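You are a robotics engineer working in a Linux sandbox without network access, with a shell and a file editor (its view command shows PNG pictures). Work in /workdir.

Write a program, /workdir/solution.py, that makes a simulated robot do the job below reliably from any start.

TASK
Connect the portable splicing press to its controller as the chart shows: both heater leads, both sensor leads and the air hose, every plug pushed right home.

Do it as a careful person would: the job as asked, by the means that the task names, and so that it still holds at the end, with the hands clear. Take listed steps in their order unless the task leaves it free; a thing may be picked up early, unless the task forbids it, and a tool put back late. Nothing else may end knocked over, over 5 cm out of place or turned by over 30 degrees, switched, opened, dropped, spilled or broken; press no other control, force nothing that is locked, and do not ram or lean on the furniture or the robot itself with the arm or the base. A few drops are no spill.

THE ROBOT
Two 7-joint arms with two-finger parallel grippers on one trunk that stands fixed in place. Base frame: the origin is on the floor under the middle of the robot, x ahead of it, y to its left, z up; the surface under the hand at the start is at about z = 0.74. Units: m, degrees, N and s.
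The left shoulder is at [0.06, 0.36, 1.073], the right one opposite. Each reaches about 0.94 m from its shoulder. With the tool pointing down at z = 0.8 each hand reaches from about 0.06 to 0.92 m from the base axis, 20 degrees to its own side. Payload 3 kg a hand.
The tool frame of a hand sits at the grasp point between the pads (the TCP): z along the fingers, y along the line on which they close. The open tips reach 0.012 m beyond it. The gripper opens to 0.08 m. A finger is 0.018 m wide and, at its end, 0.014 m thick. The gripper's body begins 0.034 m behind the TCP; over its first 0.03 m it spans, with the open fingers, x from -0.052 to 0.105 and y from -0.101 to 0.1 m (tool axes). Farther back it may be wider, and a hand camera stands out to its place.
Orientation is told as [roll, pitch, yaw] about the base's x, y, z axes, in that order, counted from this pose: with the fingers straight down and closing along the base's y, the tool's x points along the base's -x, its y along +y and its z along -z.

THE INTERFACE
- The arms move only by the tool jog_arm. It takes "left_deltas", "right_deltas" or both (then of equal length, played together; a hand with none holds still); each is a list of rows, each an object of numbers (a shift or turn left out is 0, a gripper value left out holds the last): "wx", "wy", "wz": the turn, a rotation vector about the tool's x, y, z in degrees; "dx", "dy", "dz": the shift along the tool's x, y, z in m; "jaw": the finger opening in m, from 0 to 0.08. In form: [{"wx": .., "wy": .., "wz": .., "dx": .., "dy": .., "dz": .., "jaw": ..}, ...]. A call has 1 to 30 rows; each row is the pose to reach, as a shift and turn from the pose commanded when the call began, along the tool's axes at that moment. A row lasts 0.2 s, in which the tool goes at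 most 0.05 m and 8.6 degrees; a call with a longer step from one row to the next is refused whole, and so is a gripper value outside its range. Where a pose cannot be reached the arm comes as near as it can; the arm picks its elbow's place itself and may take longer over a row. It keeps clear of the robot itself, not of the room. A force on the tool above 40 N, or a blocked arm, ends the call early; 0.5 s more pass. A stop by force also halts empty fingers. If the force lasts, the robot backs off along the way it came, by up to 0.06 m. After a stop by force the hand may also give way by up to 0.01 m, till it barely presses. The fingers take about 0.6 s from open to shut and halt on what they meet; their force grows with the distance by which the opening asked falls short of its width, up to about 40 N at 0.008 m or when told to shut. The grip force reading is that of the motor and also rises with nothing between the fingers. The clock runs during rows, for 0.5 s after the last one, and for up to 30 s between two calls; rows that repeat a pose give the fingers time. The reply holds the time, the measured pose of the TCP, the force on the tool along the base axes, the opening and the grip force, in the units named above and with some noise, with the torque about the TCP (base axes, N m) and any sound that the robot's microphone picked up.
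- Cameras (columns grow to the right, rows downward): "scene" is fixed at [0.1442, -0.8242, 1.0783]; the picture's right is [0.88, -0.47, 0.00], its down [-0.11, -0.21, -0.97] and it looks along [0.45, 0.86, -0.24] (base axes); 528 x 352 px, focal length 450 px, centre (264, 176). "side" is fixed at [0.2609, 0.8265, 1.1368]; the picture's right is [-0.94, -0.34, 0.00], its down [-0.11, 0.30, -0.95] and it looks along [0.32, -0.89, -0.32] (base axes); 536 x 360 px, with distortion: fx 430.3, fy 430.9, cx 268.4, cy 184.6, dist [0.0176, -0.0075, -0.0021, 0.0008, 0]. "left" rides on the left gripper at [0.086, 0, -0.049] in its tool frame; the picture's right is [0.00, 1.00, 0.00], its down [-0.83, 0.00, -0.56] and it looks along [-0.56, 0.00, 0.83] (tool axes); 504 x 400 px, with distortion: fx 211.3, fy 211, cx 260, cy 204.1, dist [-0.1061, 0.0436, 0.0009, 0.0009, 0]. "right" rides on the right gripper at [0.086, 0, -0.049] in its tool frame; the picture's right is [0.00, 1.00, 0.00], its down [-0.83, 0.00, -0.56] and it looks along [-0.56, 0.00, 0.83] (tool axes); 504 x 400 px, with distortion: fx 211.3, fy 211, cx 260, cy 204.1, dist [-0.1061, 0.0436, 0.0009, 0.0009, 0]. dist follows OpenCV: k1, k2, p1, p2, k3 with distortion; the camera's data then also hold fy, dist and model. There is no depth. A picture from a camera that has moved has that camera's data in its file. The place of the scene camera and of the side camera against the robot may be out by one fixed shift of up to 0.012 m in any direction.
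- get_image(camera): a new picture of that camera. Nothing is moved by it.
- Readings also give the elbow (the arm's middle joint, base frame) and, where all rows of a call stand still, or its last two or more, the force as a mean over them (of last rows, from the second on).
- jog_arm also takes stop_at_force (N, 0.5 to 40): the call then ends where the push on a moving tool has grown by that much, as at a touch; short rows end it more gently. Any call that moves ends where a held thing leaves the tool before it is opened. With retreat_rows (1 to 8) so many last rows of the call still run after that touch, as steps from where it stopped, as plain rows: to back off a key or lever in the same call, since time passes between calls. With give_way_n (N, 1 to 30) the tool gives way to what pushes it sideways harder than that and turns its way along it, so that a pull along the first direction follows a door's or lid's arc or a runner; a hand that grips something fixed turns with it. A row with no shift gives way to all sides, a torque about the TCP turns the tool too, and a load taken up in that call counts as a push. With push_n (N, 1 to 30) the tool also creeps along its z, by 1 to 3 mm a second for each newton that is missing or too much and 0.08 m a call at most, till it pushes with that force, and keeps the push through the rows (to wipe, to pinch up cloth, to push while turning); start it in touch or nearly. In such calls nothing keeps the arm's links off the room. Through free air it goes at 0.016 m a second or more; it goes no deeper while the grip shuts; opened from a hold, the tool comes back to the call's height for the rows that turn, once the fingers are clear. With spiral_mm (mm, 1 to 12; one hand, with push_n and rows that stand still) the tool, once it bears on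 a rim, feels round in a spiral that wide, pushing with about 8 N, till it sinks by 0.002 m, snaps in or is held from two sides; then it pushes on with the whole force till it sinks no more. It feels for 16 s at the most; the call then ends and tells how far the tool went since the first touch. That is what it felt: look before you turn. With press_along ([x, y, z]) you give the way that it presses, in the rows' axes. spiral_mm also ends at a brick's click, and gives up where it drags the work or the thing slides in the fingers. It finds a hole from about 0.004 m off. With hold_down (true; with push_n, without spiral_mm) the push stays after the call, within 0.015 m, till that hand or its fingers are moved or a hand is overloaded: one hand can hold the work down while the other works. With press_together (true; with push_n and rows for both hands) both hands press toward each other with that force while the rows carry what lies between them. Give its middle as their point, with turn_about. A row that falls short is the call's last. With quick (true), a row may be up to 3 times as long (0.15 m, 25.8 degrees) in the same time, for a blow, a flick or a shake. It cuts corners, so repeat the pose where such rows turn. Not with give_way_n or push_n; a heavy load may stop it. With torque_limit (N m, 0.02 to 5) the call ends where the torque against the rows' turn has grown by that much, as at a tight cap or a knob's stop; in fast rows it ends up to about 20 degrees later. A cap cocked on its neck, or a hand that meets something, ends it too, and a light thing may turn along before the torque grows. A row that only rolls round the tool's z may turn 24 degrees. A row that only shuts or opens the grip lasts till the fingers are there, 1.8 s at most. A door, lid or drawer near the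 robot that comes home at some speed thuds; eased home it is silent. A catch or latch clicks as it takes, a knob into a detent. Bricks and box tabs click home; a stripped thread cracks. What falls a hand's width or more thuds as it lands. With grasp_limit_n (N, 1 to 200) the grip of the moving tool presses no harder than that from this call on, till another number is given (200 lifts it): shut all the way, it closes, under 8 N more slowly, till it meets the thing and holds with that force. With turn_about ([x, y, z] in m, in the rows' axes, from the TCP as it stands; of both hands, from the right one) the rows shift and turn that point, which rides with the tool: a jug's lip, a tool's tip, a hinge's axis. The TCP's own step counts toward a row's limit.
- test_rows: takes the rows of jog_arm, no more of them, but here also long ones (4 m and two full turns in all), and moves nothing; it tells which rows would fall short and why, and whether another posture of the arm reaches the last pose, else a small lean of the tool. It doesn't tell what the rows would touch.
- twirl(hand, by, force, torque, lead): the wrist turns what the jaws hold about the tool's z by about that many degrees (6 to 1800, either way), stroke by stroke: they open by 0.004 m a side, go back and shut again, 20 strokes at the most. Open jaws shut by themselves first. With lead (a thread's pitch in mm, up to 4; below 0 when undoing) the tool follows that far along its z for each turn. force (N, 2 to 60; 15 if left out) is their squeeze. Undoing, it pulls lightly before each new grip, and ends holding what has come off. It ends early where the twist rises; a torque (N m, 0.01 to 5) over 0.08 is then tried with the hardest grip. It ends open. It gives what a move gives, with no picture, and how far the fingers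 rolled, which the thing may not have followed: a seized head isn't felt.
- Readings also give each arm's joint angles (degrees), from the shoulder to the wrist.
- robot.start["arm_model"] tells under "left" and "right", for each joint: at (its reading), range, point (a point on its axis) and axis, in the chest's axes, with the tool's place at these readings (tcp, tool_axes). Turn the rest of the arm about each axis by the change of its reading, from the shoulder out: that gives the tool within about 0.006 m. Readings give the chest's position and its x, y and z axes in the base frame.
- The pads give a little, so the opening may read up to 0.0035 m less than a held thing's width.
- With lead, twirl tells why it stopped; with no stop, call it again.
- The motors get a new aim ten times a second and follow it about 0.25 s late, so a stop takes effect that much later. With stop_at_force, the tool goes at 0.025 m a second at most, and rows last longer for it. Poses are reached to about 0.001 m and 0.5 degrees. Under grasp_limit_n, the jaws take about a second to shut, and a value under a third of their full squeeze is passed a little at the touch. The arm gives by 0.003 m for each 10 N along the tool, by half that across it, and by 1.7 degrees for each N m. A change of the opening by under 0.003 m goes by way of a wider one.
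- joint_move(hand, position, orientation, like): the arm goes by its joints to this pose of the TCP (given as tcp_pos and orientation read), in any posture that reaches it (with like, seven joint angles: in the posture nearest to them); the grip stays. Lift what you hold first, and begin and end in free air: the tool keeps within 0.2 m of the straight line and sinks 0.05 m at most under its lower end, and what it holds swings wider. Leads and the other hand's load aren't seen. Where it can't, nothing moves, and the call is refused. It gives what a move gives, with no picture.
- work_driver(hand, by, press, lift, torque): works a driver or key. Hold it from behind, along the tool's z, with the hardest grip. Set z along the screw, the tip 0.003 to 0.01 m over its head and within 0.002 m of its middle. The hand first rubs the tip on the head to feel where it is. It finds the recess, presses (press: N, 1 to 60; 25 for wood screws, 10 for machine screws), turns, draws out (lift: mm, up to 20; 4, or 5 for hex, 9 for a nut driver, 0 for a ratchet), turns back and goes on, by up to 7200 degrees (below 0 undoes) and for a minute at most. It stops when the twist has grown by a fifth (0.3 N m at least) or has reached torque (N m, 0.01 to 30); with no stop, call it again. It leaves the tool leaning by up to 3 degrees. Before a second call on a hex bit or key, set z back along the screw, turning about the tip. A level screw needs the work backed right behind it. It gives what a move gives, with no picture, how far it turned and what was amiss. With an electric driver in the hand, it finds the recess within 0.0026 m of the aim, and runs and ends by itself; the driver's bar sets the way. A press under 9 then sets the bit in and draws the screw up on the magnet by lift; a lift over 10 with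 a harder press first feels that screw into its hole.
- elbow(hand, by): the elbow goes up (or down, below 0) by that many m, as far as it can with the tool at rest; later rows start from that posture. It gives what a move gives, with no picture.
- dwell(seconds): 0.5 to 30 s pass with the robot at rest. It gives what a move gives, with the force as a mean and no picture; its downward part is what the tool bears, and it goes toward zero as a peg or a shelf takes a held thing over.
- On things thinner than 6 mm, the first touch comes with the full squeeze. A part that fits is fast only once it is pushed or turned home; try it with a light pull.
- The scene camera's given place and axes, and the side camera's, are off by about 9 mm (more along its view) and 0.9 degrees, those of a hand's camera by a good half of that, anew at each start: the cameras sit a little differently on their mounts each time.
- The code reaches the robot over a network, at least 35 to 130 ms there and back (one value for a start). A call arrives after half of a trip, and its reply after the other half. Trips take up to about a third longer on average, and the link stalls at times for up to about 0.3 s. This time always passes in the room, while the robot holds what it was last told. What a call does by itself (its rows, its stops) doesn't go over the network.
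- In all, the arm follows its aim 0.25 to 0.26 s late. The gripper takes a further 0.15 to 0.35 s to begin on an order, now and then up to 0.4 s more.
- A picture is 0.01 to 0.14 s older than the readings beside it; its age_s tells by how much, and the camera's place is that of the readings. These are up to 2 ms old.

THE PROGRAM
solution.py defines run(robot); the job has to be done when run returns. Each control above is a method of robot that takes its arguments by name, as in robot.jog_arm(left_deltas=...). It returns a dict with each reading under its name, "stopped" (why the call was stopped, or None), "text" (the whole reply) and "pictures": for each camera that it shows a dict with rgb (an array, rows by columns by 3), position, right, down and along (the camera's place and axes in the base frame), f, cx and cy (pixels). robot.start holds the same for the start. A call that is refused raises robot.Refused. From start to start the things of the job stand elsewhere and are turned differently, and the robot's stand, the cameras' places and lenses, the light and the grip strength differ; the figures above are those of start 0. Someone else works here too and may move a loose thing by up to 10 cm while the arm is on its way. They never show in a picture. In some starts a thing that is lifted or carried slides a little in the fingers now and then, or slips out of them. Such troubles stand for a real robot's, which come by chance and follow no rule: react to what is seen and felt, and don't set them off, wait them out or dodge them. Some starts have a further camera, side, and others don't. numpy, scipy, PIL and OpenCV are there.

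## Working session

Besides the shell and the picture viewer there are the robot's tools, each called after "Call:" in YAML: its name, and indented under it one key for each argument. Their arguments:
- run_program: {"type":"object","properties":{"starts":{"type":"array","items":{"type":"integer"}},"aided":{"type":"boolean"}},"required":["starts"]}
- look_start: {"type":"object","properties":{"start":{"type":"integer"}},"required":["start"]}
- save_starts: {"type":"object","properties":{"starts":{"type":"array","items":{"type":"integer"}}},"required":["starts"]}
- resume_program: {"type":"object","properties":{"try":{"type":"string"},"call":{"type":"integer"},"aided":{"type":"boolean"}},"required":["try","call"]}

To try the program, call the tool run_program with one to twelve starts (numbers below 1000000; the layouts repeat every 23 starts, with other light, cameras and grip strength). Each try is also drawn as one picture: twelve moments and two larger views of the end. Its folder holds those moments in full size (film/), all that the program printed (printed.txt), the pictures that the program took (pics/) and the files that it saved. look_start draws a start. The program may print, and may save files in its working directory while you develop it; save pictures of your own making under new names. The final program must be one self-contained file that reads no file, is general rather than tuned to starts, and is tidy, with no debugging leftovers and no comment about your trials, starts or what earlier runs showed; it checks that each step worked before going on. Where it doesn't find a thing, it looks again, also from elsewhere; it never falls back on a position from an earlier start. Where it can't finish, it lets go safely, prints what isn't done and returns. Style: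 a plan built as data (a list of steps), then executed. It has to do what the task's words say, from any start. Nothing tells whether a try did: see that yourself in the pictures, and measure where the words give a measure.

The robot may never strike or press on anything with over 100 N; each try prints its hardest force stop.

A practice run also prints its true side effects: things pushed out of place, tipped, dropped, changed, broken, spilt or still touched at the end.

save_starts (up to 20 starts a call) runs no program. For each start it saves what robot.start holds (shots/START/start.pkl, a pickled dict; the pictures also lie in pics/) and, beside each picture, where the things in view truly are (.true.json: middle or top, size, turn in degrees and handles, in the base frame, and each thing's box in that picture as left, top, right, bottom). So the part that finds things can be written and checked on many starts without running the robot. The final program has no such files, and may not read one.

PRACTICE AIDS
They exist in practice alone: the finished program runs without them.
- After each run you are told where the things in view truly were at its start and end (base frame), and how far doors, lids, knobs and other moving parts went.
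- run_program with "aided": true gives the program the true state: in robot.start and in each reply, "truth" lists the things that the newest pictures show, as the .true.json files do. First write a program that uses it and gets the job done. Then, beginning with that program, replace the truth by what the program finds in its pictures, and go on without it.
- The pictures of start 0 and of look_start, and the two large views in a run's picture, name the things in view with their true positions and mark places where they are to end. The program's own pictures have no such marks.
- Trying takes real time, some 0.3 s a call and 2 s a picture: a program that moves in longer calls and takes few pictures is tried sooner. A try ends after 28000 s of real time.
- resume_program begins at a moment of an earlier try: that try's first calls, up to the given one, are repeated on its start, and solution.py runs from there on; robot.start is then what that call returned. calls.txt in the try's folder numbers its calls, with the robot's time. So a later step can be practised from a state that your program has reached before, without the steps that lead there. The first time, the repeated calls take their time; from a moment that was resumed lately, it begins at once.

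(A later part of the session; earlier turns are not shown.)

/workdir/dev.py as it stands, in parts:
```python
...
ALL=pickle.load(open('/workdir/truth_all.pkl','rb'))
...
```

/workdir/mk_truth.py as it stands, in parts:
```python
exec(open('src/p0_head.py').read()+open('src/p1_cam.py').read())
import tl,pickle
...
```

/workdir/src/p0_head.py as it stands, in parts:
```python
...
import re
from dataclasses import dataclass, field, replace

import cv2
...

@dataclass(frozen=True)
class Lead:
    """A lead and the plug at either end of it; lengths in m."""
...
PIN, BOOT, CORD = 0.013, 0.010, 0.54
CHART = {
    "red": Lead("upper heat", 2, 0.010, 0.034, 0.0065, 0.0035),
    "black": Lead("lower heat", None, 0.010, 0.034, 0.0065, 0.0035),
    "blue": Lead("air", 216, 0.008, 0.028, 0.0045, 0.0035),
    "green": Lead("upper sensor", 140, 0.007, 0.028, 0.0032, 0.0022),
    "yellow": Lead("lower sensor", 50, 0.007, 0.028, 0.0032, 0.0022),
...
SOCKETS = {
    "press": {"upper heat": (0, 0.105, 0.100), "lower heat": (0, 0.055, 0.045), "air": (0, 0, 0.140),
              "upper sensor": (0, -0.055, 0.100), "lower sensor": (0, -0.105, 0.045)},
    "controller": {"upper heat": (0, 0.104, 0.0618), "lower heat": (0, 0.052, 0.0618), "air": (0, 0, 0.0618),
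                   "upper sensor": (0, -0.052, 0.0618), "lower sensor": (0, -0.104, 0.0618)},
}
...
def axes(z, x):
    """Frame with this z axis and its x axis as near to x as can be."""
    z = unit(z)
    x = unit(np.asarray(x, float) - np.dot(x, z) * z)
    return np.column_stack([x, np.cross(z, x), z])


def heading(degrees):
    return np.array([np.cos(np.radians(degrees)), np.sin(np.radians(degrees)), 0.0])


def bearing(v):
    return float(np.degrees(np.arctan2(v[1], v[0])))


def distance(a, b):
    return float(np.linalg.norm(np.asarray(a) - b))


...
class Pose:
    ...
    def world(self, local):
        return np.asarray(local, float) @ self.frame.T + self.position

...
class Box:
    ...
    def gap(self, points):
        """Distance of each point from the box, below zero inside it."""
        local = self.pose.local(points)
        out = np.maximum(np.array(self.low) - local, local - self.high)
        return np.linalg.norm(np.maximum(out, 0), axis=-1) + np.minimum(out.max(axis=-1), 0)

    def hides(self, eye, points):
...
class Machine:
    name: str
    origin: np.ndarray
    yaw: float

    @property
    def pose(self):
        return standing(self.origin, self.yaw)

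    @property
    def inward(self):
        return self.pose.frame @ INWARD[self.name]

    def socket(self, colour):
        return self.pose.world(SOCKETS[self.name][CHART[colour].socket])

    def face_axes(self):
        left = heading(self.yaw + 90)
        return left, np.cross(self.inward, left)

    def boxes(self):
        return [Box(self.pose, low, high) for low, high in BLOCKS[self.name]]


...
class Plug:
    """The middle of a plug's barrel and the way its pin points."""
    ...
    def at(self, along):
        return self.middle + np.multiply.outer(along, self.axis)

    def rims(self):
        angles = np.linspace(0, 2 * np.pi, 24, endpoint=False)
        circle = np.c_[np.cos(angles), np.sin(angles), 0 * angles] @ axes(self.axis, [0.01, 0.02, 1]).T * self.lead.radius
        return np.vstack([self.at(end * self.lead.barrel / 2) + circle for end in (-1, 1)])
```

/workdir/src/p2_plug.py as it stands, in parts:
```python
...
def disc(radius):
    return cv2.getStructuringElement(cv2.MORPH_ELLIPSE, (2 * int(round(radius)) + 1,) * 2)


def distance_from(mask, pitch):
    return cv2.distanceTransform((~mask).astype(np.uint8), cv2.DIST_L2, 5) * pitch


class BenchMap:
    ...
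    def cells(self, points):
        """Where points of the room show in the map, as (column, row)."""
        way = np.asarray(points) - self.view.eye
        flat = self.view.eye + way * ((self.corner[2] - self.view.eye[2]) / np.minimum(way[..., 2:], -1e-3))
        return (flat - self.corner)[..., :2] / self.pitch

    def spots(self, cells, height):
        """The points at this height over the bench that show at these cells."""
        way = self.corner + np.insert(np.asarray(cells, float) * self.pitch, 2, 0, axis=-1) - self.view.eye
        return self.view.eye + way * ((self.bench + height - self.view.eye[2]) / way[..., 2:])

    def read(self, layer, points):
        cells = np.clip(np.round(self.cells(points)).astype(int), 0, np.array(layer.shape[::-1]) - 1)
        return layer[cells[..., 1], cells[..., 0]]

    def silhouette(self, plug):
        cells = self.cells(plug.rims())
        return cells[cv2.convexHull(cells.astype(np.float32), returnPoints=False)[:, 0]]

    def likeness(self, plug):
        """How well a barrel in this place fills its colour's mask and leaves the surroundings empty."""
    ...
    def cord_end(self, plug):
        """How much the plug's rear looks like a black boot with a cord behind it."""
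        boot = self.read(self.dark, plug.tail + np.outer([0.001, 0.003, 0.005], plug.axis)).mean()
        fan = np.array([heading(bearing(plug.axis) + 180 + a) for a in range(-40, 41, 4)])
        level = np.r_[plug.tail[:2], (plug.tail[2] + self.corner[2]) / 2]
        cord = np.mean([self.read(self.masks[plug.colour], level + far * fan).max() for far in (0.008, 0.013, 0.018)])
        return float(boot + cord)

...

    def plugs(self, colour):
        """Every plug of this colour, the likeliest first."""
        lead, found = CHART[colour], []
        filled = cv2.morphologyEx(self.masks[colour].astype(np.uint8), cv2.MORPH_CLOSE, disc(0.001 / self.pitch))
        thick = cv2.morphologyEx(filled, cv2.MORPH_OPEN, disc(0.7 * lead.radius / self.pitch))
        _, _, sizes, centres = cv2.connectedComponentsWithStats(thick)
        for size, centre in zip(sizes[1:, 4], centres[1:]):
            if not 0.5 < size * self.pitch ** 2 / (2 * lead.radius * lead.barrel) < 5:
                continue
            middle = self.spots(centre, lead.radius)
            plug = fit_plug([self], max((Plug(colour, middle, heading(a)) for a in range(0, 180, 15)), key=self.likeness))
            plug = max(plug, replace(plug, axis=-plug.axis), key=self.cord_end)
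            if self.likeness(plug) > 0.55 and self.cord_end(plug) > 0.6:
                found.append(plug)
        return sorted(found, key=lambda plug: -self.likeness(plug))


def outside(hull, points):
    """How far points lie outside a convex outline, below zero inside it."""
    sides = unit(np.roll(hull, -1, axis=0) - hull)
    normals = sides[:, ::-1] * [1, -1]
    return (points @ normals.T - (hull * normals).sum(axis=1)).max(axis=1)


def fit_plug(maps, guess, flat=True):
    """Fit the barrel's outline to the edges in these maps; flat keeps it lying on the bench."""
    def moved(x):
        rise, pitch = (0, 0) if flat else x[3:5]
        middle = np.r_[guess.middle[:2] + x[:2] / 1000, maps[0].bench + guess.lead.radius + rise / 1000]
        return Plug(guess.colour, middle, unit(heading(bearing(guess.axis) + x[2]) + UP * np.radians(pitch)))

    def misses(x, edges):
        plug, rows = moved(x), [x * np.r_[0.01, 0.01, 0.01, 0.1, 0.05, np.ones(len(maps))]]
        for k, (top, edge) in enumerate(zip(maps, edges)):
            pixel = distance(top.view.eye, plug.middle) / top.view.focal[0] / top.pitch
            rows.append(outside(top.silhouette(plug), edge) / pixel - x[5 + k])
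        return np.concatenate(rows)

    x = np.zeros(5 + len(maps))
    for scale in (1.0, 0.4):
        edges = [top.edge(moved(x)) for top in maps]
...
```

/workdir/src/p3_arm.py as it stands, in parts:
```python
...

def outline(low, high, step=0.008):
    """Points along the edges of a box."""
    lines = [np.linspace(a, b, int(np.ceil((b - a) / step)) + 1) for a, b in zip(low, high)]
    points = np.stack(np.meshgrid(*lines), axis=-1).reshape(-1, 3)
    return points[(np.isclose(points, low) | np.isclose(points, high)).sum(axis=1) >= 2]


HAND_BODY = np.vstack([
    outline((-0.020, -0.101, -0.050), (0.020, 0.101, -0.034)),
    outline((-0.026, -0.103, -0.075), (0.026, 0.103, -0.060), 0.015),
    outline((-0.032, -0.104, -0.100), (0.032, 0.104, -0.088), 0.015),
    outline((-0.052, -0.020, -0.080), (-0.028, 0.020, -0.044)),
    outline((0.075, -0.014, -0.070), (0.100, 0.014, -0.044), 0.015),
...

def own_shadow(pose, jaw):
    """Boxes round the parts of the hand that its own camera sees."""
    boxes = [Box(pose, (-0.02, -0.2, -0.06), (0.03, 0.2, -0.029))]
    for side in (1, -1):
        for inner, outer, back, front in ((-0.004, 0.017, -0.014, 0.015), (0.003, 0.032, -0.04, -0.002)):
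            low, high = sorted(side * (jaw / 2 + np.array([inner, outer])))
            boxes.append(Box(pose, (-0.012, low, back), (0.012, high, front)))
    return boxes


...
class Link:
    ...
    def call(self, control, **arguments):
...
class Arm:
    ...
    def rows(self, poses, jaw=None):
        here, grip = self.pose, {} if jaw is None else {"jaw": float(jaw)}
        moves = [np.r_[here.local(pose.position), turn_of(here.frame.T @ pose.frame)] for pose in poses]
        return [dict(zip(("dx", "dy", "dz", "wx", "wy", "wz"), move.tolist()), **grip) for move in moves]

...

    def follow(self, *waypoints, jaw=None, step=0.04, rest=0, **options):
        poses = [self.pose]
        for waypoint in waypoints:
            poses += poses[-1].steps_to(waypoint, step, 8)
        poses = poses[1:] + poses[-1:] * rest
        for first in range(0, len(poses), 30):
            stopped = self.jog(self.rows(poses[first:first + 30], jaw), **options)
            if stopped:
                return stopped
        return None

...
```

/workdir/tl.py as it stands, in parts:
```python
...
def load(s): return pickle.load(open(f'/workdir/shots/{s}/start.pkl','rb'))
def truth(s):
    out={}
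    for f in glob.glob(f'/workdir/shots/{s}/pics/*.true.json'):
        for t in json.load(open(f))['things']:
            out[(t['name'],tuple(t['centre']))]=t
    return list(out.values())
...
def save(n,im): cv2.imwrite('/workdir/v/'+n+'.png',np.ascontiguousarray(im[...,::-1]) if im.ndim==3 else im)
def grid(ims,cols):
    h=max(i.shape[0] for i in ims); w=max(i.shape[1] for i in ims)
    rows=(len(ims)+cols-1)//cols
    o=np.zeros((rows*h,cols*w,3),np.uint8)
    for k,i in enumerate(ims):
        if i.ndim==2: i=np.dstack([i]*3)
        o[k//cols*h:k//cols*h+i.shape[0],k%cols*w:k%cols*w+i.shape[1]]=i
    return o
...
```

```bash
cd /workdir && cat dev.py tl.py sh.py t_plug.py mk_collect.py src/x_collect.py
```

```text
import glob,pickle,time,os
for _f in('p0_head.py','p1_cam.py','p2_plug.py','p3_arm.py','p4_plan.py'):
    if os.path.exists('/workdir/src/'+_f): exec(compile(open('/workdir/src/'+_f).read(),_f,'exec'))
import tl
np.set_printoptions(precision=4,suppress=True,linewidth=200)
ALL=pickle.load(open('/workdir/truth_all.pkl','rb'))
def log(n): return pickle.load(open(sorted(glob.glob('/workdir/runs/%s*'%n))[-1]+'/log.pkl','rb'))
import pickle, json, numpy as np, cv2, glob, os
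def load(s): return pickle.load(open(f'/workdir/shots/{s}/start.pkl','rb'))
def truth(s):
    out={}
    for f in glob.glob(f'/workdir/shots/{s}/pics/*.true.json'):
        for t in json.load(open(f))['things']:
            out[(t['name'],tuple(t['centre']))]=t
    return list(out.values())
def up(im,k): return cv2.resize(im,None,fx=k,fy=k,interpolation=cv2.INTER_CUBIC)
def save(n,im): cv2.imwrite('/workdir/v/'+n+'.png',np.ascontiguousarray(im[...,::-1]) if im.ndim==3 else im)
def grid(ims,cols):
    h=max(i.shape[0] for i in ims); w=max(i.shape[1] for i in ims)
    rows=(len(ims)+cols-1)//cols
    o=np.zeros((rows*h,cols*w,3),np.uint8)
    for k,i in enumerate(ims):
        if i.ndim==2: i=np.dstack([i]*3)
        o[k//cols*h:k//cols*h+i.shape[0],k%cols*w:k%cols*w+i.shape[1]]=i
    return o
class Cam:
    def __init__(s,p):
        s.rgb=p['rgb']; s.o=np.array(p['position'],float)
        from scipy.spatial.transform import Rotation as Rot
        s.R=Rot.from_matrix(np.column_stack([p['right'],p['down'],p['along']])).as_matrix()
        s.K=np.array([[p['f'],0,p['cx']],[0,p.get('fy',p['f']),p['cy']],[0,0,1.]]); s.d=np.array(p.get('dist',np.zeros(5)),float)
    def proj(s,P):
        c=(np.asarray(P,float)-s.o)@s.R; x=c[...,0]/c[...,2]; y=c[...,1]/c[...,2]; r=x*x+y*y
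        k1,k2,p1,p2,k3=s.d; g=1+r*(k1+r*(k2+r*k3))
        return np.stack([s.K[0,0]*(x*g+2*p1*x*y+p2*(r+2*x*x))+s.K[0,2],s.K[1,1]*(y*g+p1*(r+2*y*y)+2*p2*x*y)+s.K[1,2]],-1)
    def ray(s,uv):
        n=cv2.undistortPointsIter(np.asarray(uv,float).reshape(-1,1,2),s.K,s.d,None,None,(3,30,1e-9)).reshape(-1,2)
        v=np.c_[n,np.ones(len(n))]@s.R.T
        return v/np.linalg.norm(v,axis=1,keepdims=True)
    def ortho(s,o,u,v,w,h,res):
        a,b=np.meshgrid((np.arange(w)-(w-1)/2)*res,(np.arange(h)-(h-1)/2)*res)
        m=s.proj(np.array(o)+a[...,None]*np.array(u)+b[...,None]*np.array(v)).astype(np.float32)
        return cv2.remap(s.rgb,m[...,0],m[...,1],cv2.INTER_CUBIC)
def ruler(im,step):
    im=im.copy(); h,w=im.shape[:2]
    for k in range(-100,100):
        x=int(round((w-1)/2+k*step)); y=int(round((h-1)/2+k*step))
        L=20 if k%5==0 else 8
        cv2.line(im,(x,0),(x,L),(255,0,255)); cv2.line(im,(0,y),(L,y),(255,0,255))
    return im
import sys
from tl import *
run=sorted(glob.glob('runs/%s*'%sys.argv[1]))[-1]
L=pickle.load(open(run+'/log.pkl','rb'))
idx=[int(a) for a in sys.argv[2:]] or range(len(L))
ims=[]
for i in idx:
    l=L[i]; im=(l[2]['rgb'][::-1,::-1] if l[1] in('left','right') else l[2]['rgb']).copy()
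    cv2.putText(im,'%d %s %s'%(i,l[1][0],l[0]),(5,im.shape[0]-8),0,0.6,(255,0,255),2); ims.append(im)
save('a',grid(ims,4 if len(ims)>6 else 3 if len(ims)>4 else 2)); print(len(L))
from dev import *
import sys
C=pickle.load(open('cals.pkl','rb')); ims=[]; E1=[];E2=[];E3=[]
def mkview(l,mounts):
    tag,h,pic,r=l; pose=Pose(np.array(r[h+'_tcp_pos']),Rotation.from_euler('xyz',r[h+'_orientation'],degrees=True).as_matrix()@LEVEL)
    return View(pic,h,mounts[h],own_shadow(pose,r[h+'_gripper_width']))
COL=dict(red=(255,0,0),black=(0,0,0),blue=(0,0,255),green=(0,200,0),yellow=(255,255,0))
def draw(t,plugs=()):
    im=np.full(t.seen.shape+(3,),120,np.uint8); im[t.top]=170; im[t.seen&t.top]=230; im[t.dark]=70
    for c,m in t.masks.items(): im[m]=COL[c]
    for p in plugs:
        cv2.polylines(im,[t.silhouette(p).round().astype(np.int32)],True,(255,0,255)); cv2.line(im,*[tuple(t.cells(q).round().astype(int).tolist()) for q in(p.middle,p.at(0.035))],(255,0,255))
    return np.ascontiguousarray(im.transpose(1,0,2)[::-1,::-1])
def err(p,T):
    c=p.at((PIN-BOOT)/2); t,u=min(T,key=lambda t:distance(t[0],c)); d=(c-t)*1e3
    return np.array([d@u,d@np.cross(UP,u),d[2],(bearing(p.axis)-bearing(u)+180)%360-180,np.degrees(p.axis[2]-u[2])])
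if __name__=='__main__':
  for s,(mounts,M,run) in C.items():
    M={k:Machine(k,*v) for k,v in M.items()}; obs=[b for m in M.values() for b in m.boxes()]; P=ALL[s%23][1]
    for l in pickle.load(open(run+'/log.pkl','rb')):
        if l[0]=='overview':
            v=mkview(l,mounts); t0=time.process_time(); over=BenchMap(v,v.eye+[0.16,0,0],(0.48,0.72),0.001,0.74,obs); t1=time.process_time()
            F={c:over.plugs(c) for c in CHART}; ims.append(draw(over,sum(F.values(),[])))
            print(s,l[1],'%.2f %.2f'%(t1-t0,time.process_time()-t1),{c[:3]:[(round(over.likeness(p),2),round(over.cord_end(p),1)) for p in F[c]] for c in F})
            for c in F:
                for p in F[c]:
                    e=err(p,P[c]); E1.append(e)
                    if abs(e).max()>4: print('   over',c,e.round(1))
        if l[0].startswith('hover'):
            c=l[0][6:]; v=mkview(l,mounts)
            if not F[c]: print('   NONE',c); continue
            g=min(F[c],key=lambda p:distance(p.middle,v.eye)); near=BenchMap(v,g.middle,(0.2,0.2),0.0005,0.74,obs); f=near.plugs(c)
            if not f: print('   not near',c); continue
            E2.append(err(f[0],P[c])); p=fit_plug([near,over],f[0],False); E3.append(err(p,P[c]))
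            if abs(E2[-1]).max()>3 or abs(E3[-1]).max()>3: print('   near',c,E2[-1].round(1),E3[-1].round(1))
  for E in(E1,E2,E3): print(len(E),np.median(E,0).round(2),np.percentile(np.abs(E),90,axis=0).round(2))
  tl.save('a',tl.grid(ims[:12],3)); tl.save('b',tl.grid(ims[12:],3))
import pickle,numpy as np
A=pickle.load(open('truth_all.pkl','rb'))
T={s:([round(float(x),3) for x in (*M['press'][0][:2],M['press'][1])],{c:[[round(float(x),3) for x in (*p,np.degrees(np.arctan2(u[1],u[0])))] for p,u in ps] for c,ps in P.items()}) for s,(M,P) in A.items()}
open('solution.py','w').write(''.join(open('src/'+f).read() for f in('p0_head.py','p1_cam.py','p3_arm.py','x_collect.py')).replace('%TRUTH%',repr(T)))

import pickle, time
TRUTH=%TRUTH%
VIEWS={"press": [(0,45,.36,0),(-30,40,.22,-35),(0,25,.19,0),(30,40,.22,35)],
       "controller": [(0,45,.36,0),(-45,65,.22,0),(0,35,.18,0),(45,65,.22,0)]}
def run(robot):
    link=Link(robot); arms={h:Arm(link,h) for h in('left','right')}; log=[]
    def snap(a,tag):
        v=a.look(); log.append((tag,a.hand,v.picture,{k:x for k,x in link.readings.items() if k!='pictures'})); return v
    def park(a): a.follow(Pose(np.array([0.36,0.5*a.outward,1.06]),LEVEL))
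    M={}; S=[]
    try:
        park(arms['right'])
        for name,h in HAND_FOR.items():
            a=arms[h]
            for p in [None,(0.5,0.18,1.02),(0.6,0.18,1.02),(0.42,0.15,1.0)]:
                if p: a.follow(Pose(np.array(p)*[1,a.outward,1],LEVEL),rest=1)
                v=snap(a,'find') if p else View(robot.start['pictures'][h],h,a.mount)
                m=find_machine(v,name,0.74)
                if m: break
            print(p); M[name]=m
            mid=np.mean([m.socket(c) for c in CHART],axis=0)
            if h=='right': a.follow(Pose(np.array([0.5,-0.2,1.03]),LEVEL))
            for az,el,d,roll in VIEWS[name]:
                st=a.follow(viewpoint(mid,m.yaw+az,el,d,roll),rest=2); v=snap(a,'cal'); seen=match_sockets(v,m,0.016); S.append((v,name,seen))
                print(len(seen),end=' ')
            eye=m.world([-0.28-(0.02 if h=='right' else 0),0.08*a.outward,0]); eye[2]=0.74+0.29
            a.follow(Pose(eye-LEVEL@CAMERA.position,LEVEL),rest=1); snap(a,'overview')
            k=min(TRUTH,key=lambda k:distance(TRUTH[k][0][:2],M['press'].origin[:2])+abs(TRUTH[k][0][2]-M['press'].yaw)*0.005)
            for c,ps in TRUTH[k][1].items():
                p=np.array(ps[0 if h=='left' else -1]); 
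                if p[1]*a.outward<-0.05: continue
                u=heading(min(p[3],80) if h=='left' else p[3]); R=grip_frame(u,UP,30 if h=='left' else 42,-a.outward)
                for z in (0.85 if h=='left' else 0.81,0.88,0.92,0.95):
                    pose=Pose(np.r_[p[:2]-u[:2]*0.01,z],R)
                    if min(mm.gap(pose.world(hand_points(0.04))).min() for mm in M.values())>0.025: break
                st=a.follow(a.pose.raised_to(0.94),pose.raised_to(0.94),pose,jaw=0.035,rest=1); snap(a,'hover '+c); st and print(c,st)
            a.follow(a.pose.raised_to(0.98),jaw=0.08)
            park(a)
        t=time.process_time(); r=calibrate(S,M); print(k,r[1]['press'].origin[2].round(4),round(r[2],2))
        a=arms['left']; 
    finally:
        pickle.dump(log,open('log.pkl','wb'))
```

```bash
cd /workdir && cat > t_lay.py <<'EOF'
from dev import *
COL=dict(red=(255,0,0),black=(0,0,0),blue=(0,0,255),green=(0,170,0),yellow=(220,190,0))
ims=[]
for s,(M,P) in sorted(ALL.items()):
    im=np.full((300,440,3),235,np.uint8)
    def px(p): return (int(220-(p[1]-0.02)*460),int(290-(p[0]-0.36)*460))
    for n,(o,y) in M.items():
        m=Machine(n,np.array(o),y)
        for b in m.boxes():
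            c=b.pose.world([[b.low[0],b.low[1],0],[b.high[0],b.low[1],0],[b.high[0],b.high[1],0],[b.low[0],b.high[1],0]])
            cv2.polylines(im,[np.array([px(q) for q in c])],True,(90,90,90))
    for c,ps in P.items():
        for p,u in ps:
            cv2.line(im,px(p-u*0.022),px(p+u*0.012),COL[c],7); cv2.line(im,px(p),px(p+u*0.034),COL[c],1)
    cv2.putText(im,str(s),(5,20),0,0.7,(255,0,255),2); cv2.rectangle(im,(0,0),(439,299),(0,0,0))
    ims.append(im)
tl.save('a',tl.grid(ims,4))
EOF
python t_lay.py; ls runs/010_start26 runs/010_start26/pics | head -40
```

```text
runs/010_start26:
calls.txt
film
film.png
log.pkl
pics
printed.txt
solution.py

runs/010_start26/pics:
000_left.json
000_left.png
000_right.json
000_right.png
000_scene.json
000_scene.png
000_side.json
000_side.png
003_left.json
003_left.png
006_left.json
006_left.png
008_left.json
008_left.png
010_left.json
010_left.png
013_left.json
013_left.png
015_left.json
015_left.png
018_left.json
018_left.png
020_left.json
020_left.png
023_left.json
023_left.png
025_left.json
025_left.png
032_right.json
032_right.png
```

View /workdir/v/a.png

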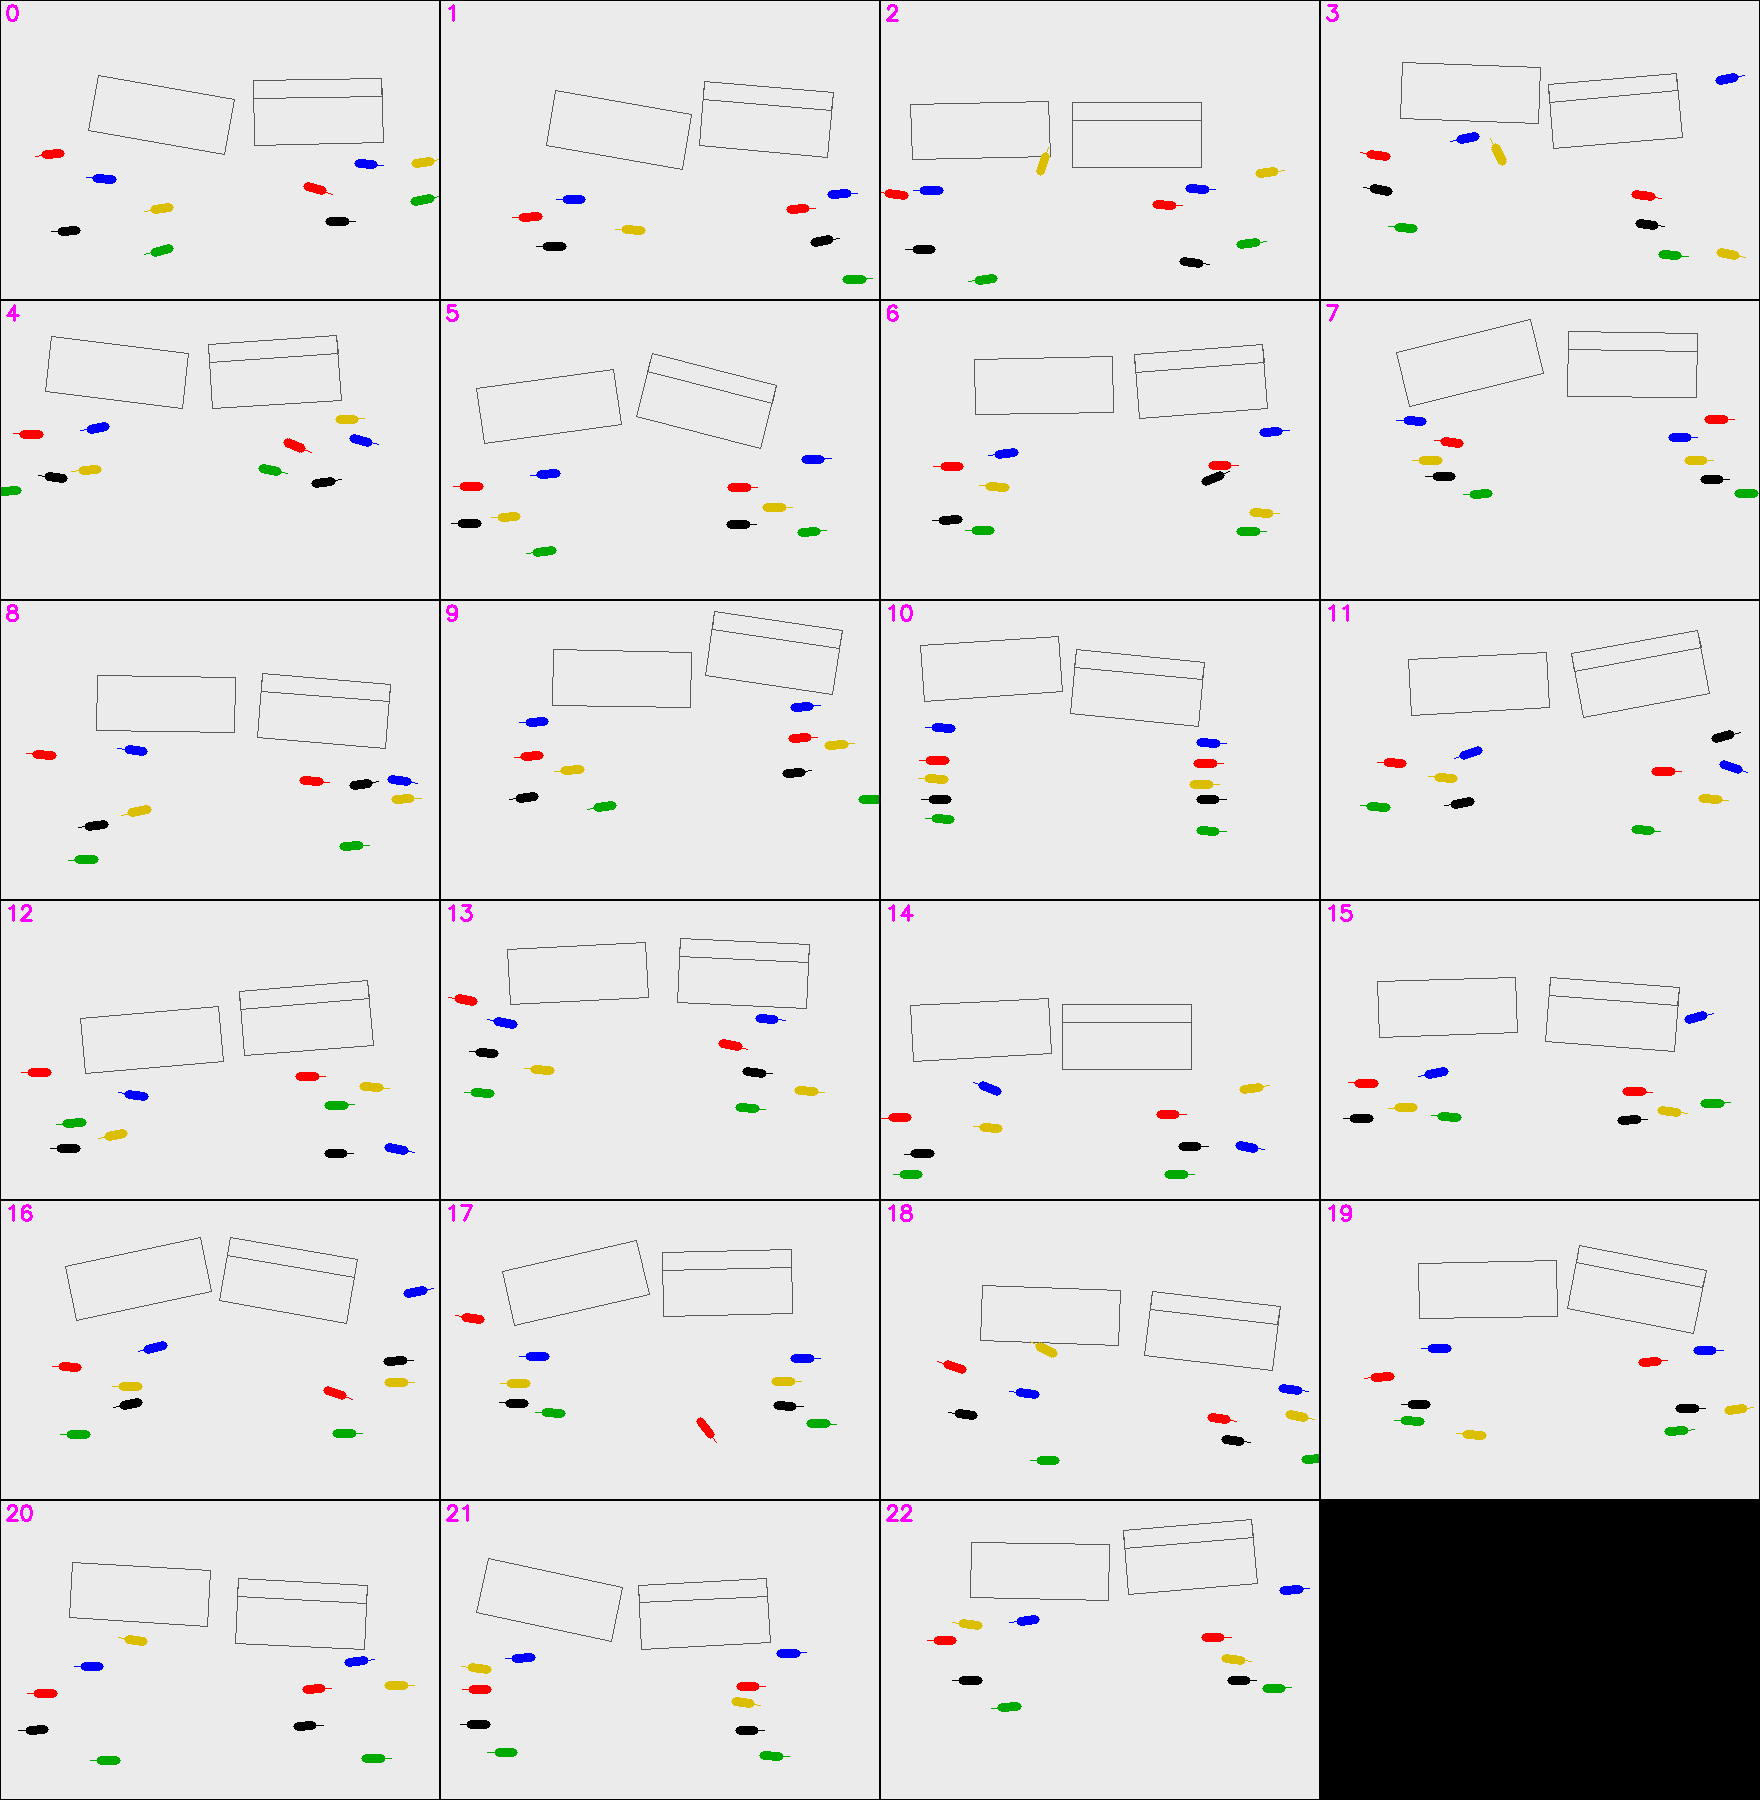

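```bash
cd /workdir && python sh.py 009_start25 2 4 5 6 7 9 && python - <<'EOF'
import pickle
L=pickle.load(open('/workdir/runs/009_start25/log.pkl','rb'))
print([(i,l[0],l[1][0]) for i,l in enumerate(L)])
EOF
cat src/base.py | head -100
```

```text
20
[(0, 'cal', 'l'), (1, 'cal', 'l'), (2, 'cal', 'l'), (3, 'cal', 'l'), (4, 'overview', 'l'), (5, 'hover red', 'l'), (6, 'hover black', 'l'), (7, 'hover blue', 'l'), (8, 'hover green', 'l'), (9, 'hover yellow', 'l'), (10, 'cal', 'r'), (11, 'cal', 'r'), (12, 'cal', 'r'), (13, 'cal', 'r'), (14, 'overview', 'r'), (15, 'hover red', 'r'), (16, 'hover black', 'r'), (17, 'hover blue', 'r'), (18, 'hover green', 'r'), (19, 'hover yellow', 'r')]
import time, pickle
import numpy as np, cv2
from scipy.spatial.transform import Rotation as Rot
R0=np.diag([-1.,1.,-1.])
def rv(v): return Rot.from_rotvec(np.asarray(v,float),degrees=True).as_matrix()
def vr(R): return Rot.from_matrix(R).as_rotvec(degrees=True)
def from_rpy(o): return Rot.from_euler('xyz',o,degrees=True).as_matrix()@R0
def to_rpy(R): return Rot.from_matrix(R@R0).as_euler('xyz',degrees=True)
def unit(v): v=np.asarray(v,float); return v/np.linalg.norm(v)
def frame(z,x):
    z=unit(z); x=unit(np.asarray(x,float)-np.dot(x,z)*z); return np.column_stack([x,np.cross(z,x),z])
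class Kin:
    def __init__(s,start,side):
        m=start['arm_model'][side]; o=np.array(start['chest position'])
        s.at=np.array(m['at']); s.lo,s.hi=np.array(m['range']).T
        s.pt=np.array(m['point'])+o; s.ax=np.array([unit(a) for a in m['axis']])
        s.p=np.array(m['tcp'])+o; s.R=Rot.from_matrix(np.array(m['tool_axes']).T).as_matrix()
    def fk(s,q):
        Rs=Rot.from_rotvec(s.ax*np.radians(np.asarray(q)-s.at)[:,None]).as_matrix()
        R=np.eye(3); t=np.zeros(3); P=np.empty((7,3)); A=np.empty((7,3))
        for i in range(7):
            P[i]=R@s.pt[i]+t; A[i]=R@s.ax[i]
            t=t+R@(s.pt[i]-Rs[i]@s.pt[i]); R=R@Rs[i]
        return R@s.p+t,R@s.R,P,A
    def ik(s,p,R,q,margin=3,it=100,center=0.0):
        q=np.array(q,float); mid=(s.lo+s.hi)/2; half=(s.hi-s.lo)/2
        for k in range(it):
            a,B,P,A=s.fk(q)
            e=np.r_[p-a,0.3*np.radians(vr(R@B.T))]
            if np.linalg.norm(e)<2e-4 and (center==0 or k>it*0.7): break
            J=np.vstack([np.cross(A,a-P).T,0.3*A.T])
            u=(q-mid)/half
            w=np.ones(7)
            for _ in range(2):
                Jw=J*w; Ji=Jw.T@np.linalg.inv(Jw@Jw.T+1e-4*np.eye(6))
                dq=w*(Ji@e)
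                if center and k<it*0.7: dq+=w*((np.eye(7)-Ji@Jw)@(-center*u**7))
                n=q+np.degrees(dq); w=np.where((n>s.hi-margin)&(dq>0)&(q>s.hi-margin-1)|(n<s.lo+margin)&(dq<0)&(q<s.lo+margin+1),0,w)
            dq=np.degrees(dq); dq*=min(1,15/max(1e-9,abs(dq).max()))
            q=np.clip(q+dq,s.lo+margin,s.hi-margin)
        return q,np.linalg.norm(e)
class Bot:
    def __init__(s,robot):
        s.r=robot; s.last=robot.start; s.n=0; s.log=[]
        s.kin={h:Kin(robot.start,h) for h in('left','right')} if 'arm_model' in robot.start else None
    def pose(s,h): return np.array(s.last[h+'_tcp_pos']),from_rpy(s.last[h+'_orientation'])
    def q(s,h): return np.array(s.last[h+'_joint angles'])
    def call(s,name,**k):
        t=time.time(); r=getattr(s.r,name)(**k)
        if 'left_tcp_pos' in r: s.last=r
        s.dt=time.time()-t
        return r
    def say(s,tag,h):
        r=s.last
        print(tag,'t',r['time'],'dt %.1f'%s.dt,r[h+'_tcp_pos'],r[h+'_orientation'],'F',r[h+'_ft_force'],'w',r[h+'_gripper_width'],'q',r[h+'_joint angles'],'stop',r['stopped'],list(r.get('pictures',{})))
    def rows(s,h,p,R,jaw=None,step=0.045,turn=8):
        a,A=s.pose(h); d=A.T@(np.asarray(p)-a); w=vr(A.T@R)
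        n=int(max(1,np.ceil(np.linalg.norm(d)/step),np.ceil(np.linalg.norm(w)/turn)))
        out=[]
        for i in range(1,n+1):
            r=dict(zip(('dx','dy','dz','wx','wy','wz'),map(float,np.r_[d,w]*i/n)))
            if jaw is not None: r['jaw']=jaw
            out.append(r)
        return out
    def move(s,h,p,R=None,jaw=None,step=0.045,turn=8,**k):
        if R is None: R=s.pose(h)[1]
        while True:
            rows=s.rows(h,p,R,jaw,step,turn)
            r=s.call('jog_arm',**{h+'_deltas':rows[:30]},**k)
            if len(rows)<=30 or r['stopped']: return r
    def jm(s,h,p,R,like=None):
        k={} if like is None else {'like':[float(x) for x in like]}
        return s.call('joint_move',hand=h,position=[float(x) for x in p],orientation=[float(x) for x in to_rpy(R)],**k)
    def snap(s,cam,tag):
        t=time.time(); r=s.r.get_image(camera=cam)
        s.log.append((tag,cam,r['pictures'][cam],{k:v for k,v in s.last.items() if k!='pictures'}))
        return r
    def dump(s): pickle.dump(s.log,open('log.pkl','wb'))
CAM_T=np.array([0.086,0,-0.049]); CAM_R=frame([-0.5624,0,0.8269],[0,1,0])
def look_pose(eye,at,down):
    z=unit(np.asarray(at,float)-eye); y=unit(np.asarray(down,float)-np.dot(down,z)*z)
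    R=np.column_stack([np.cross(y,z),y,z])@CAM_R.T
    return np.asarray(eye)-R@CAM_T,R
def grasp(pin,up,th,side):
    pin=unit(pin); up=unit(up); t=np.radians(th)
    z=pin*np.sin(t)-up*np.cos(t); return frame(z,side*(pin*np.cos(t)+up*np.sin(t)))
Z=np.array([0,0,1.])
def settle(b,h,p,R,n=3,tol=0.0004):
    for i in range(n):
        if np.linalg.norm(b.pose(h)[0]-p)<tol: break
        rows=b.rows(h,p,R); b.call('jog_arm',**{h+'_deltas':rows+rows[-1:]})
    return ((b.pose(h)[0]-p)*1e3).round(1)
def tr(b,name,near):
    T=[t for t in b.r.get_image(camera='side')['truth'] if t['name'].startswith(name) and 'plug' in t['name']]
    t=min(T,key=lambda t:np.linalg.norm(np.array(t['centre'])-near)); return t['centre'],t['yaw'],t['tilt']
def extra(r): 
    return [l for l in r['text'].split('\n') if not l.startswith(('left_','right_','chest','time','left joints','right joints'))]
```

View /workdir/v/a.png

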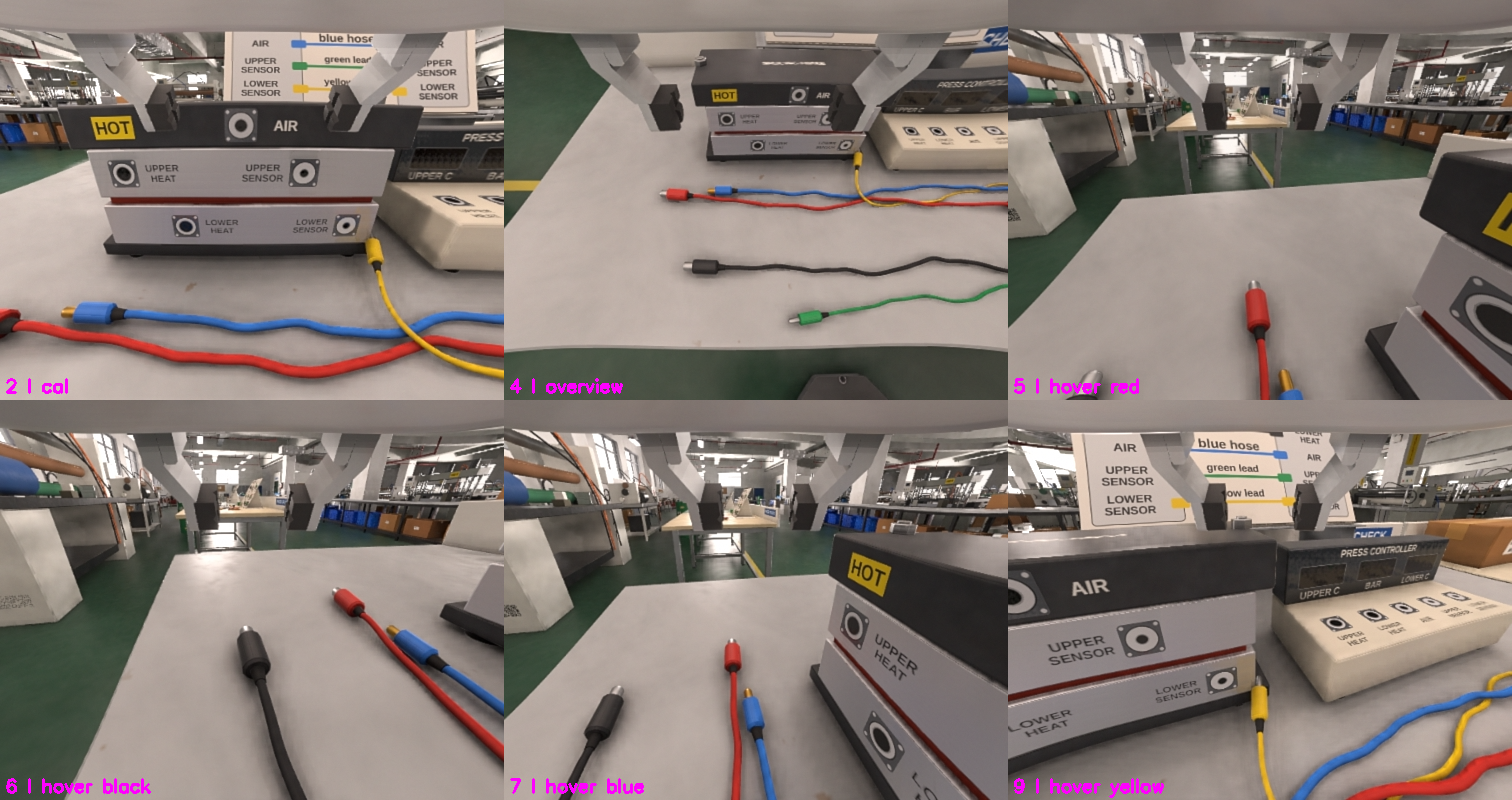

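```bash
cd /workdir && python - <<'EOF'
import re
s=open('src/p3_arm.py').read()
a=s.index('HAND_BODY = '); b=s.index('def own_shadow')
s=s[:a]+'''HAND_BODY = np.array([((-0.020, -0.101, -0.060), (0.020, 0.101, -0.034)),
                      ((-0.026, -0.103, -0.088), (0.026, 0.103, -0.060)),
                      ((-0.032, -0.104, -0.100), (0.032, 0.104, -0.088)),
                      ((-0.052, -0.020, -0.080), (-0.020, 0.020, -0.044)),
                      ((0.075, -0.014, -0.070), (0.100, 0.014, -0.044)),
                      ((-0.050, -0.050, -0.220), (0.050, 0.050, -0.110))])
FINGER = np.array([((-0.009, 0, -0.022), (0.009, 0.014, 0.012)), ((-0.011, 0.008, -0.034), (0.011, 0.026, -0.022))])


@lru_cache(maxsize=None)
def hand_shape(jaw_mm):
    """The hand as boxes in the tool frame, and points along their edges."""
    finger = FINGER + [0, jaw_mm / 2000, 0]
    boxes = np.vstack([HAND_BODY, finger, np.sort(finger * [1, -1, 1], axis=1)])
    return boxes, np.vstack([outline(low, high) for low, high in boxes])


'''+s[b:]
s=s.replace('def outline(low, high, step=0.008):','def outline(low, high, step=0.012):')
s=s.replace('''    def follow(self, *waypoints,''','''    def reaches(self, *waypoints):
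        reply = self.link.call("test_rows", **{f"{self.hand}_deltas": self.rows(waypoints)})
        return "every row is in reach" in reply["text"]

    def follow(self, *waypoints,''')
open('src/p3_arm.py','w').write(s)

s=open('src/p0_head.py').read()
s=s.replace('from dataclasses import dataclass, field, replace\n','from dataclasses import dataclass, replace\nfrom functools import lru_cache\nfrom itertools import product\n')
s=s.replace('''@dataclass
class Pose:''','''def wrapped(degrees, period=360):
    return (degrees + period / 2) % period - period / 2


def box_gaps(points, low, high):
    """Distance of points from an upright box, below zero inside it."""
    out = np.maximum(low - points, points - high)
    return np.linalg.norm(np.maximum(out, 0), axis=-1) + np.minimum(out.max(axis=-1), 0)


@dataclass
class Pose:''')
s=s.replace('''        """Distance of each point from the box, below zero inside it."""
        local = self.pose.local(points)
        out = np.maximum(np.array(self.low) - local, local - self.high)
        return np.linalg.norm(np.maximum(out, 0), axis=-1) + np.minimum(out.max(axis=-1), 0)
''','''        return box_gaps(self.pose.local(points), np.array(self.low), np.array(self.high))

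    def corners(self):
        return self.pose.world(list(product(*zip(self.low, self.high))))
''')
s=s.replace('''    def socket(self, colour):
        return self.pose.world(SOCKETS[self.name][CHART[colour].socket])
''','''    @property
    def middle(self):
        return np.mean([self.socket(colour) for colour in CHART], axis=0)

    def socket(self, colour):
        return self.pose.world(SOCKETS[self.name][CHART[colour].socket])

    def seated_plug(self, colour):
        return Plug(colour, self.socket(colour) - self.inward * CHART[colour].barrel / 2, self.inward)
''')
s=s.replace('''    @property
    def tail(self):''','''    @property
    def front(self):
        return self.at(self.lead.barrel / 2)

    @property
    def tail(self):''')
s=s.replace('''    def rims(self):''','''    def box(self, margin):
        reach = self.lead.radius + margin
        return Box(Pose(self.tail, axes(self.axis, [0.01, 0.02, 1])), (-reach, -reach, -margin),
                   (reach, reach, BOOT + self.lead.barrel))

    def rims(self):''')
open('src/p0_head.py','w').write(s)

s=open('src/p2_plug.py').read()
a=s.index('    def plugs(self, colour):'); b=s.index('def outside')
s=s[:a]+'''    def plugs(self, colour):
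        """Every plug of this colour, the likeliest first."""
        lead, found = CHART[colour], []
        bulk = cv2.GaussianBlur(self.masks[colour].astype(np.float32), (0, 0), 0.9 * lead.radius / self.pitch)
        peaks = np.argwhere((bulk > 0.45) & (bulk == cv2.dilate(bulk, np.ones((int(0.02 / self.pitch),) * 2))))
        for cell in sorted(peaks, key=lambda cell: -bulk[tuple(cell)])[:6]:
            middle = self.spots(cell[::-1], lead.radius)
            if any(distance(middle, other.middle) < 0.015 for other in found):
                continue
            guesses = [Plug(colour, middle + along * heading(a), heading(a))
                       for a in range(0, 180, 15) for along in (0, -0.005, 0.005)]
            plug = fit_plug([self], max(guesses, key=self.likeness))
            plug = max(plug, replace(plug, axis=-plug.axis), key=self.cord_end)
            if self.likeness(plug) > 0.55 and self.cord_end(plug) > 0.6:
                found.append(plug)
        return sorted(found, key=lambda plug: -self.likeness(plug))

    def cord_from(self, plug, length, step=0.01):
        """Points along the cord from the plug's boot on, as far as it can be followed."""
        middle = distance_from(~self.masks[plug.colour], self.pitch)
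        points, way = [np.r_[plug.tail[:2], self.corner[2]]], bearing(-plug.axis)
        bends = np.arange(-45, 46, 5)
        while len(points) * step <= length:
            fan = np.array([heading(way + bend) for bend in bends])
            depth = [self.read(middle, points[-1] + far * step * fan) for far in (1, 2)]
            best = np.argmax(depth[0] + 0.5 * depth[1] - abs(bends) * 2e-5)
            if depth[0][best] == depth[1][best] == 0:
                break
            way += bends[best]
            points.append(points[-1] + step * fan[best])
        return np.array(points)

    def others(self, plug):
        """Mask of every lead but this plug's."""
        mask = np.any([mask for colour, mask in self.masks.items() if colour not in (plug.colour, "black")], axis=0)
        if plug.colour != "black":
            mask |= cv2.morphologyEx(self.masks["black"].astype(np.uint8), cv2.MORPH_OPEN, disc(0.002 / self.pitch)) > 0
        own = np.zeros(mask.shape, np.uint8)
        cv2.fillConvexPoly(own, np.round(self.silhouette(plug)).astype(np.int32), 1)
        cv2.line(own, *np.round(self.cells([plug.tip, plug.tail])).astype(int).tolist(), 1, int(0.009 / self.pitch))
        return mask & (distance_from(own > 0, self.pitch) > 0.0025)


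'''+s[b:]
open('src/p2_plug.py','w').write(s)
EOF
python - <<'EOF'
import sys; sys.path.insert(0,'/workdir')
import tl
for s in (3,15,16):
    print(s,[(t['name'],t['centre'],t.get('size')) for t in tl.truth(s) if 'plug' not in t['name'] and 'socket' not in t['name']])
EOF
```

```text
3 [('red heater lead', [0.609, 0.083, 0.744], None), ('black heater lead', [0.539, 0.078, 0.744], None), ('blue air hose', [0.755, -0.105, 0.744], None), ('green sensor lead', [0.466, 0.024, 0.743], None), ('yellow sensor lead', [0.505, -0.113, 0.745], None), ('portable splicing press', [0.788, 0.172, 0.824], [0.3, 0.12, 0.168])]
15 [('red heater lead', [0.583, 0.105, 0.744], None), ('black heater lead', [0.505, 0.117, 0.745], None), ('blue air hose', [0.676, -0.037, 0.744], None), ('green sensor lead', [0.532, -0.069, 0.743], None), ('yellow sensor lead', [0.54, 0.024, 0.744], None), ('portable splicing press', [0.757, 0.221, 0.824], [0.3, 0.12, 0.168])]
16 [('red heater lead', [0.617, 0.055, 0.747], None), ('black heater lead', [0.595, -0.074, 0.745], None), ('blue air hose', [0.73, -0.123, 0.744], None), ('green sensor lead', [0.481, 0.039, 0.743], None), ('yellow sensor lead', [0.589, -0.074, 0.743], None), ('portable splicing press', [0.818, 0.197, 0.824], [0.3, 0.12, 0.168])]
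```

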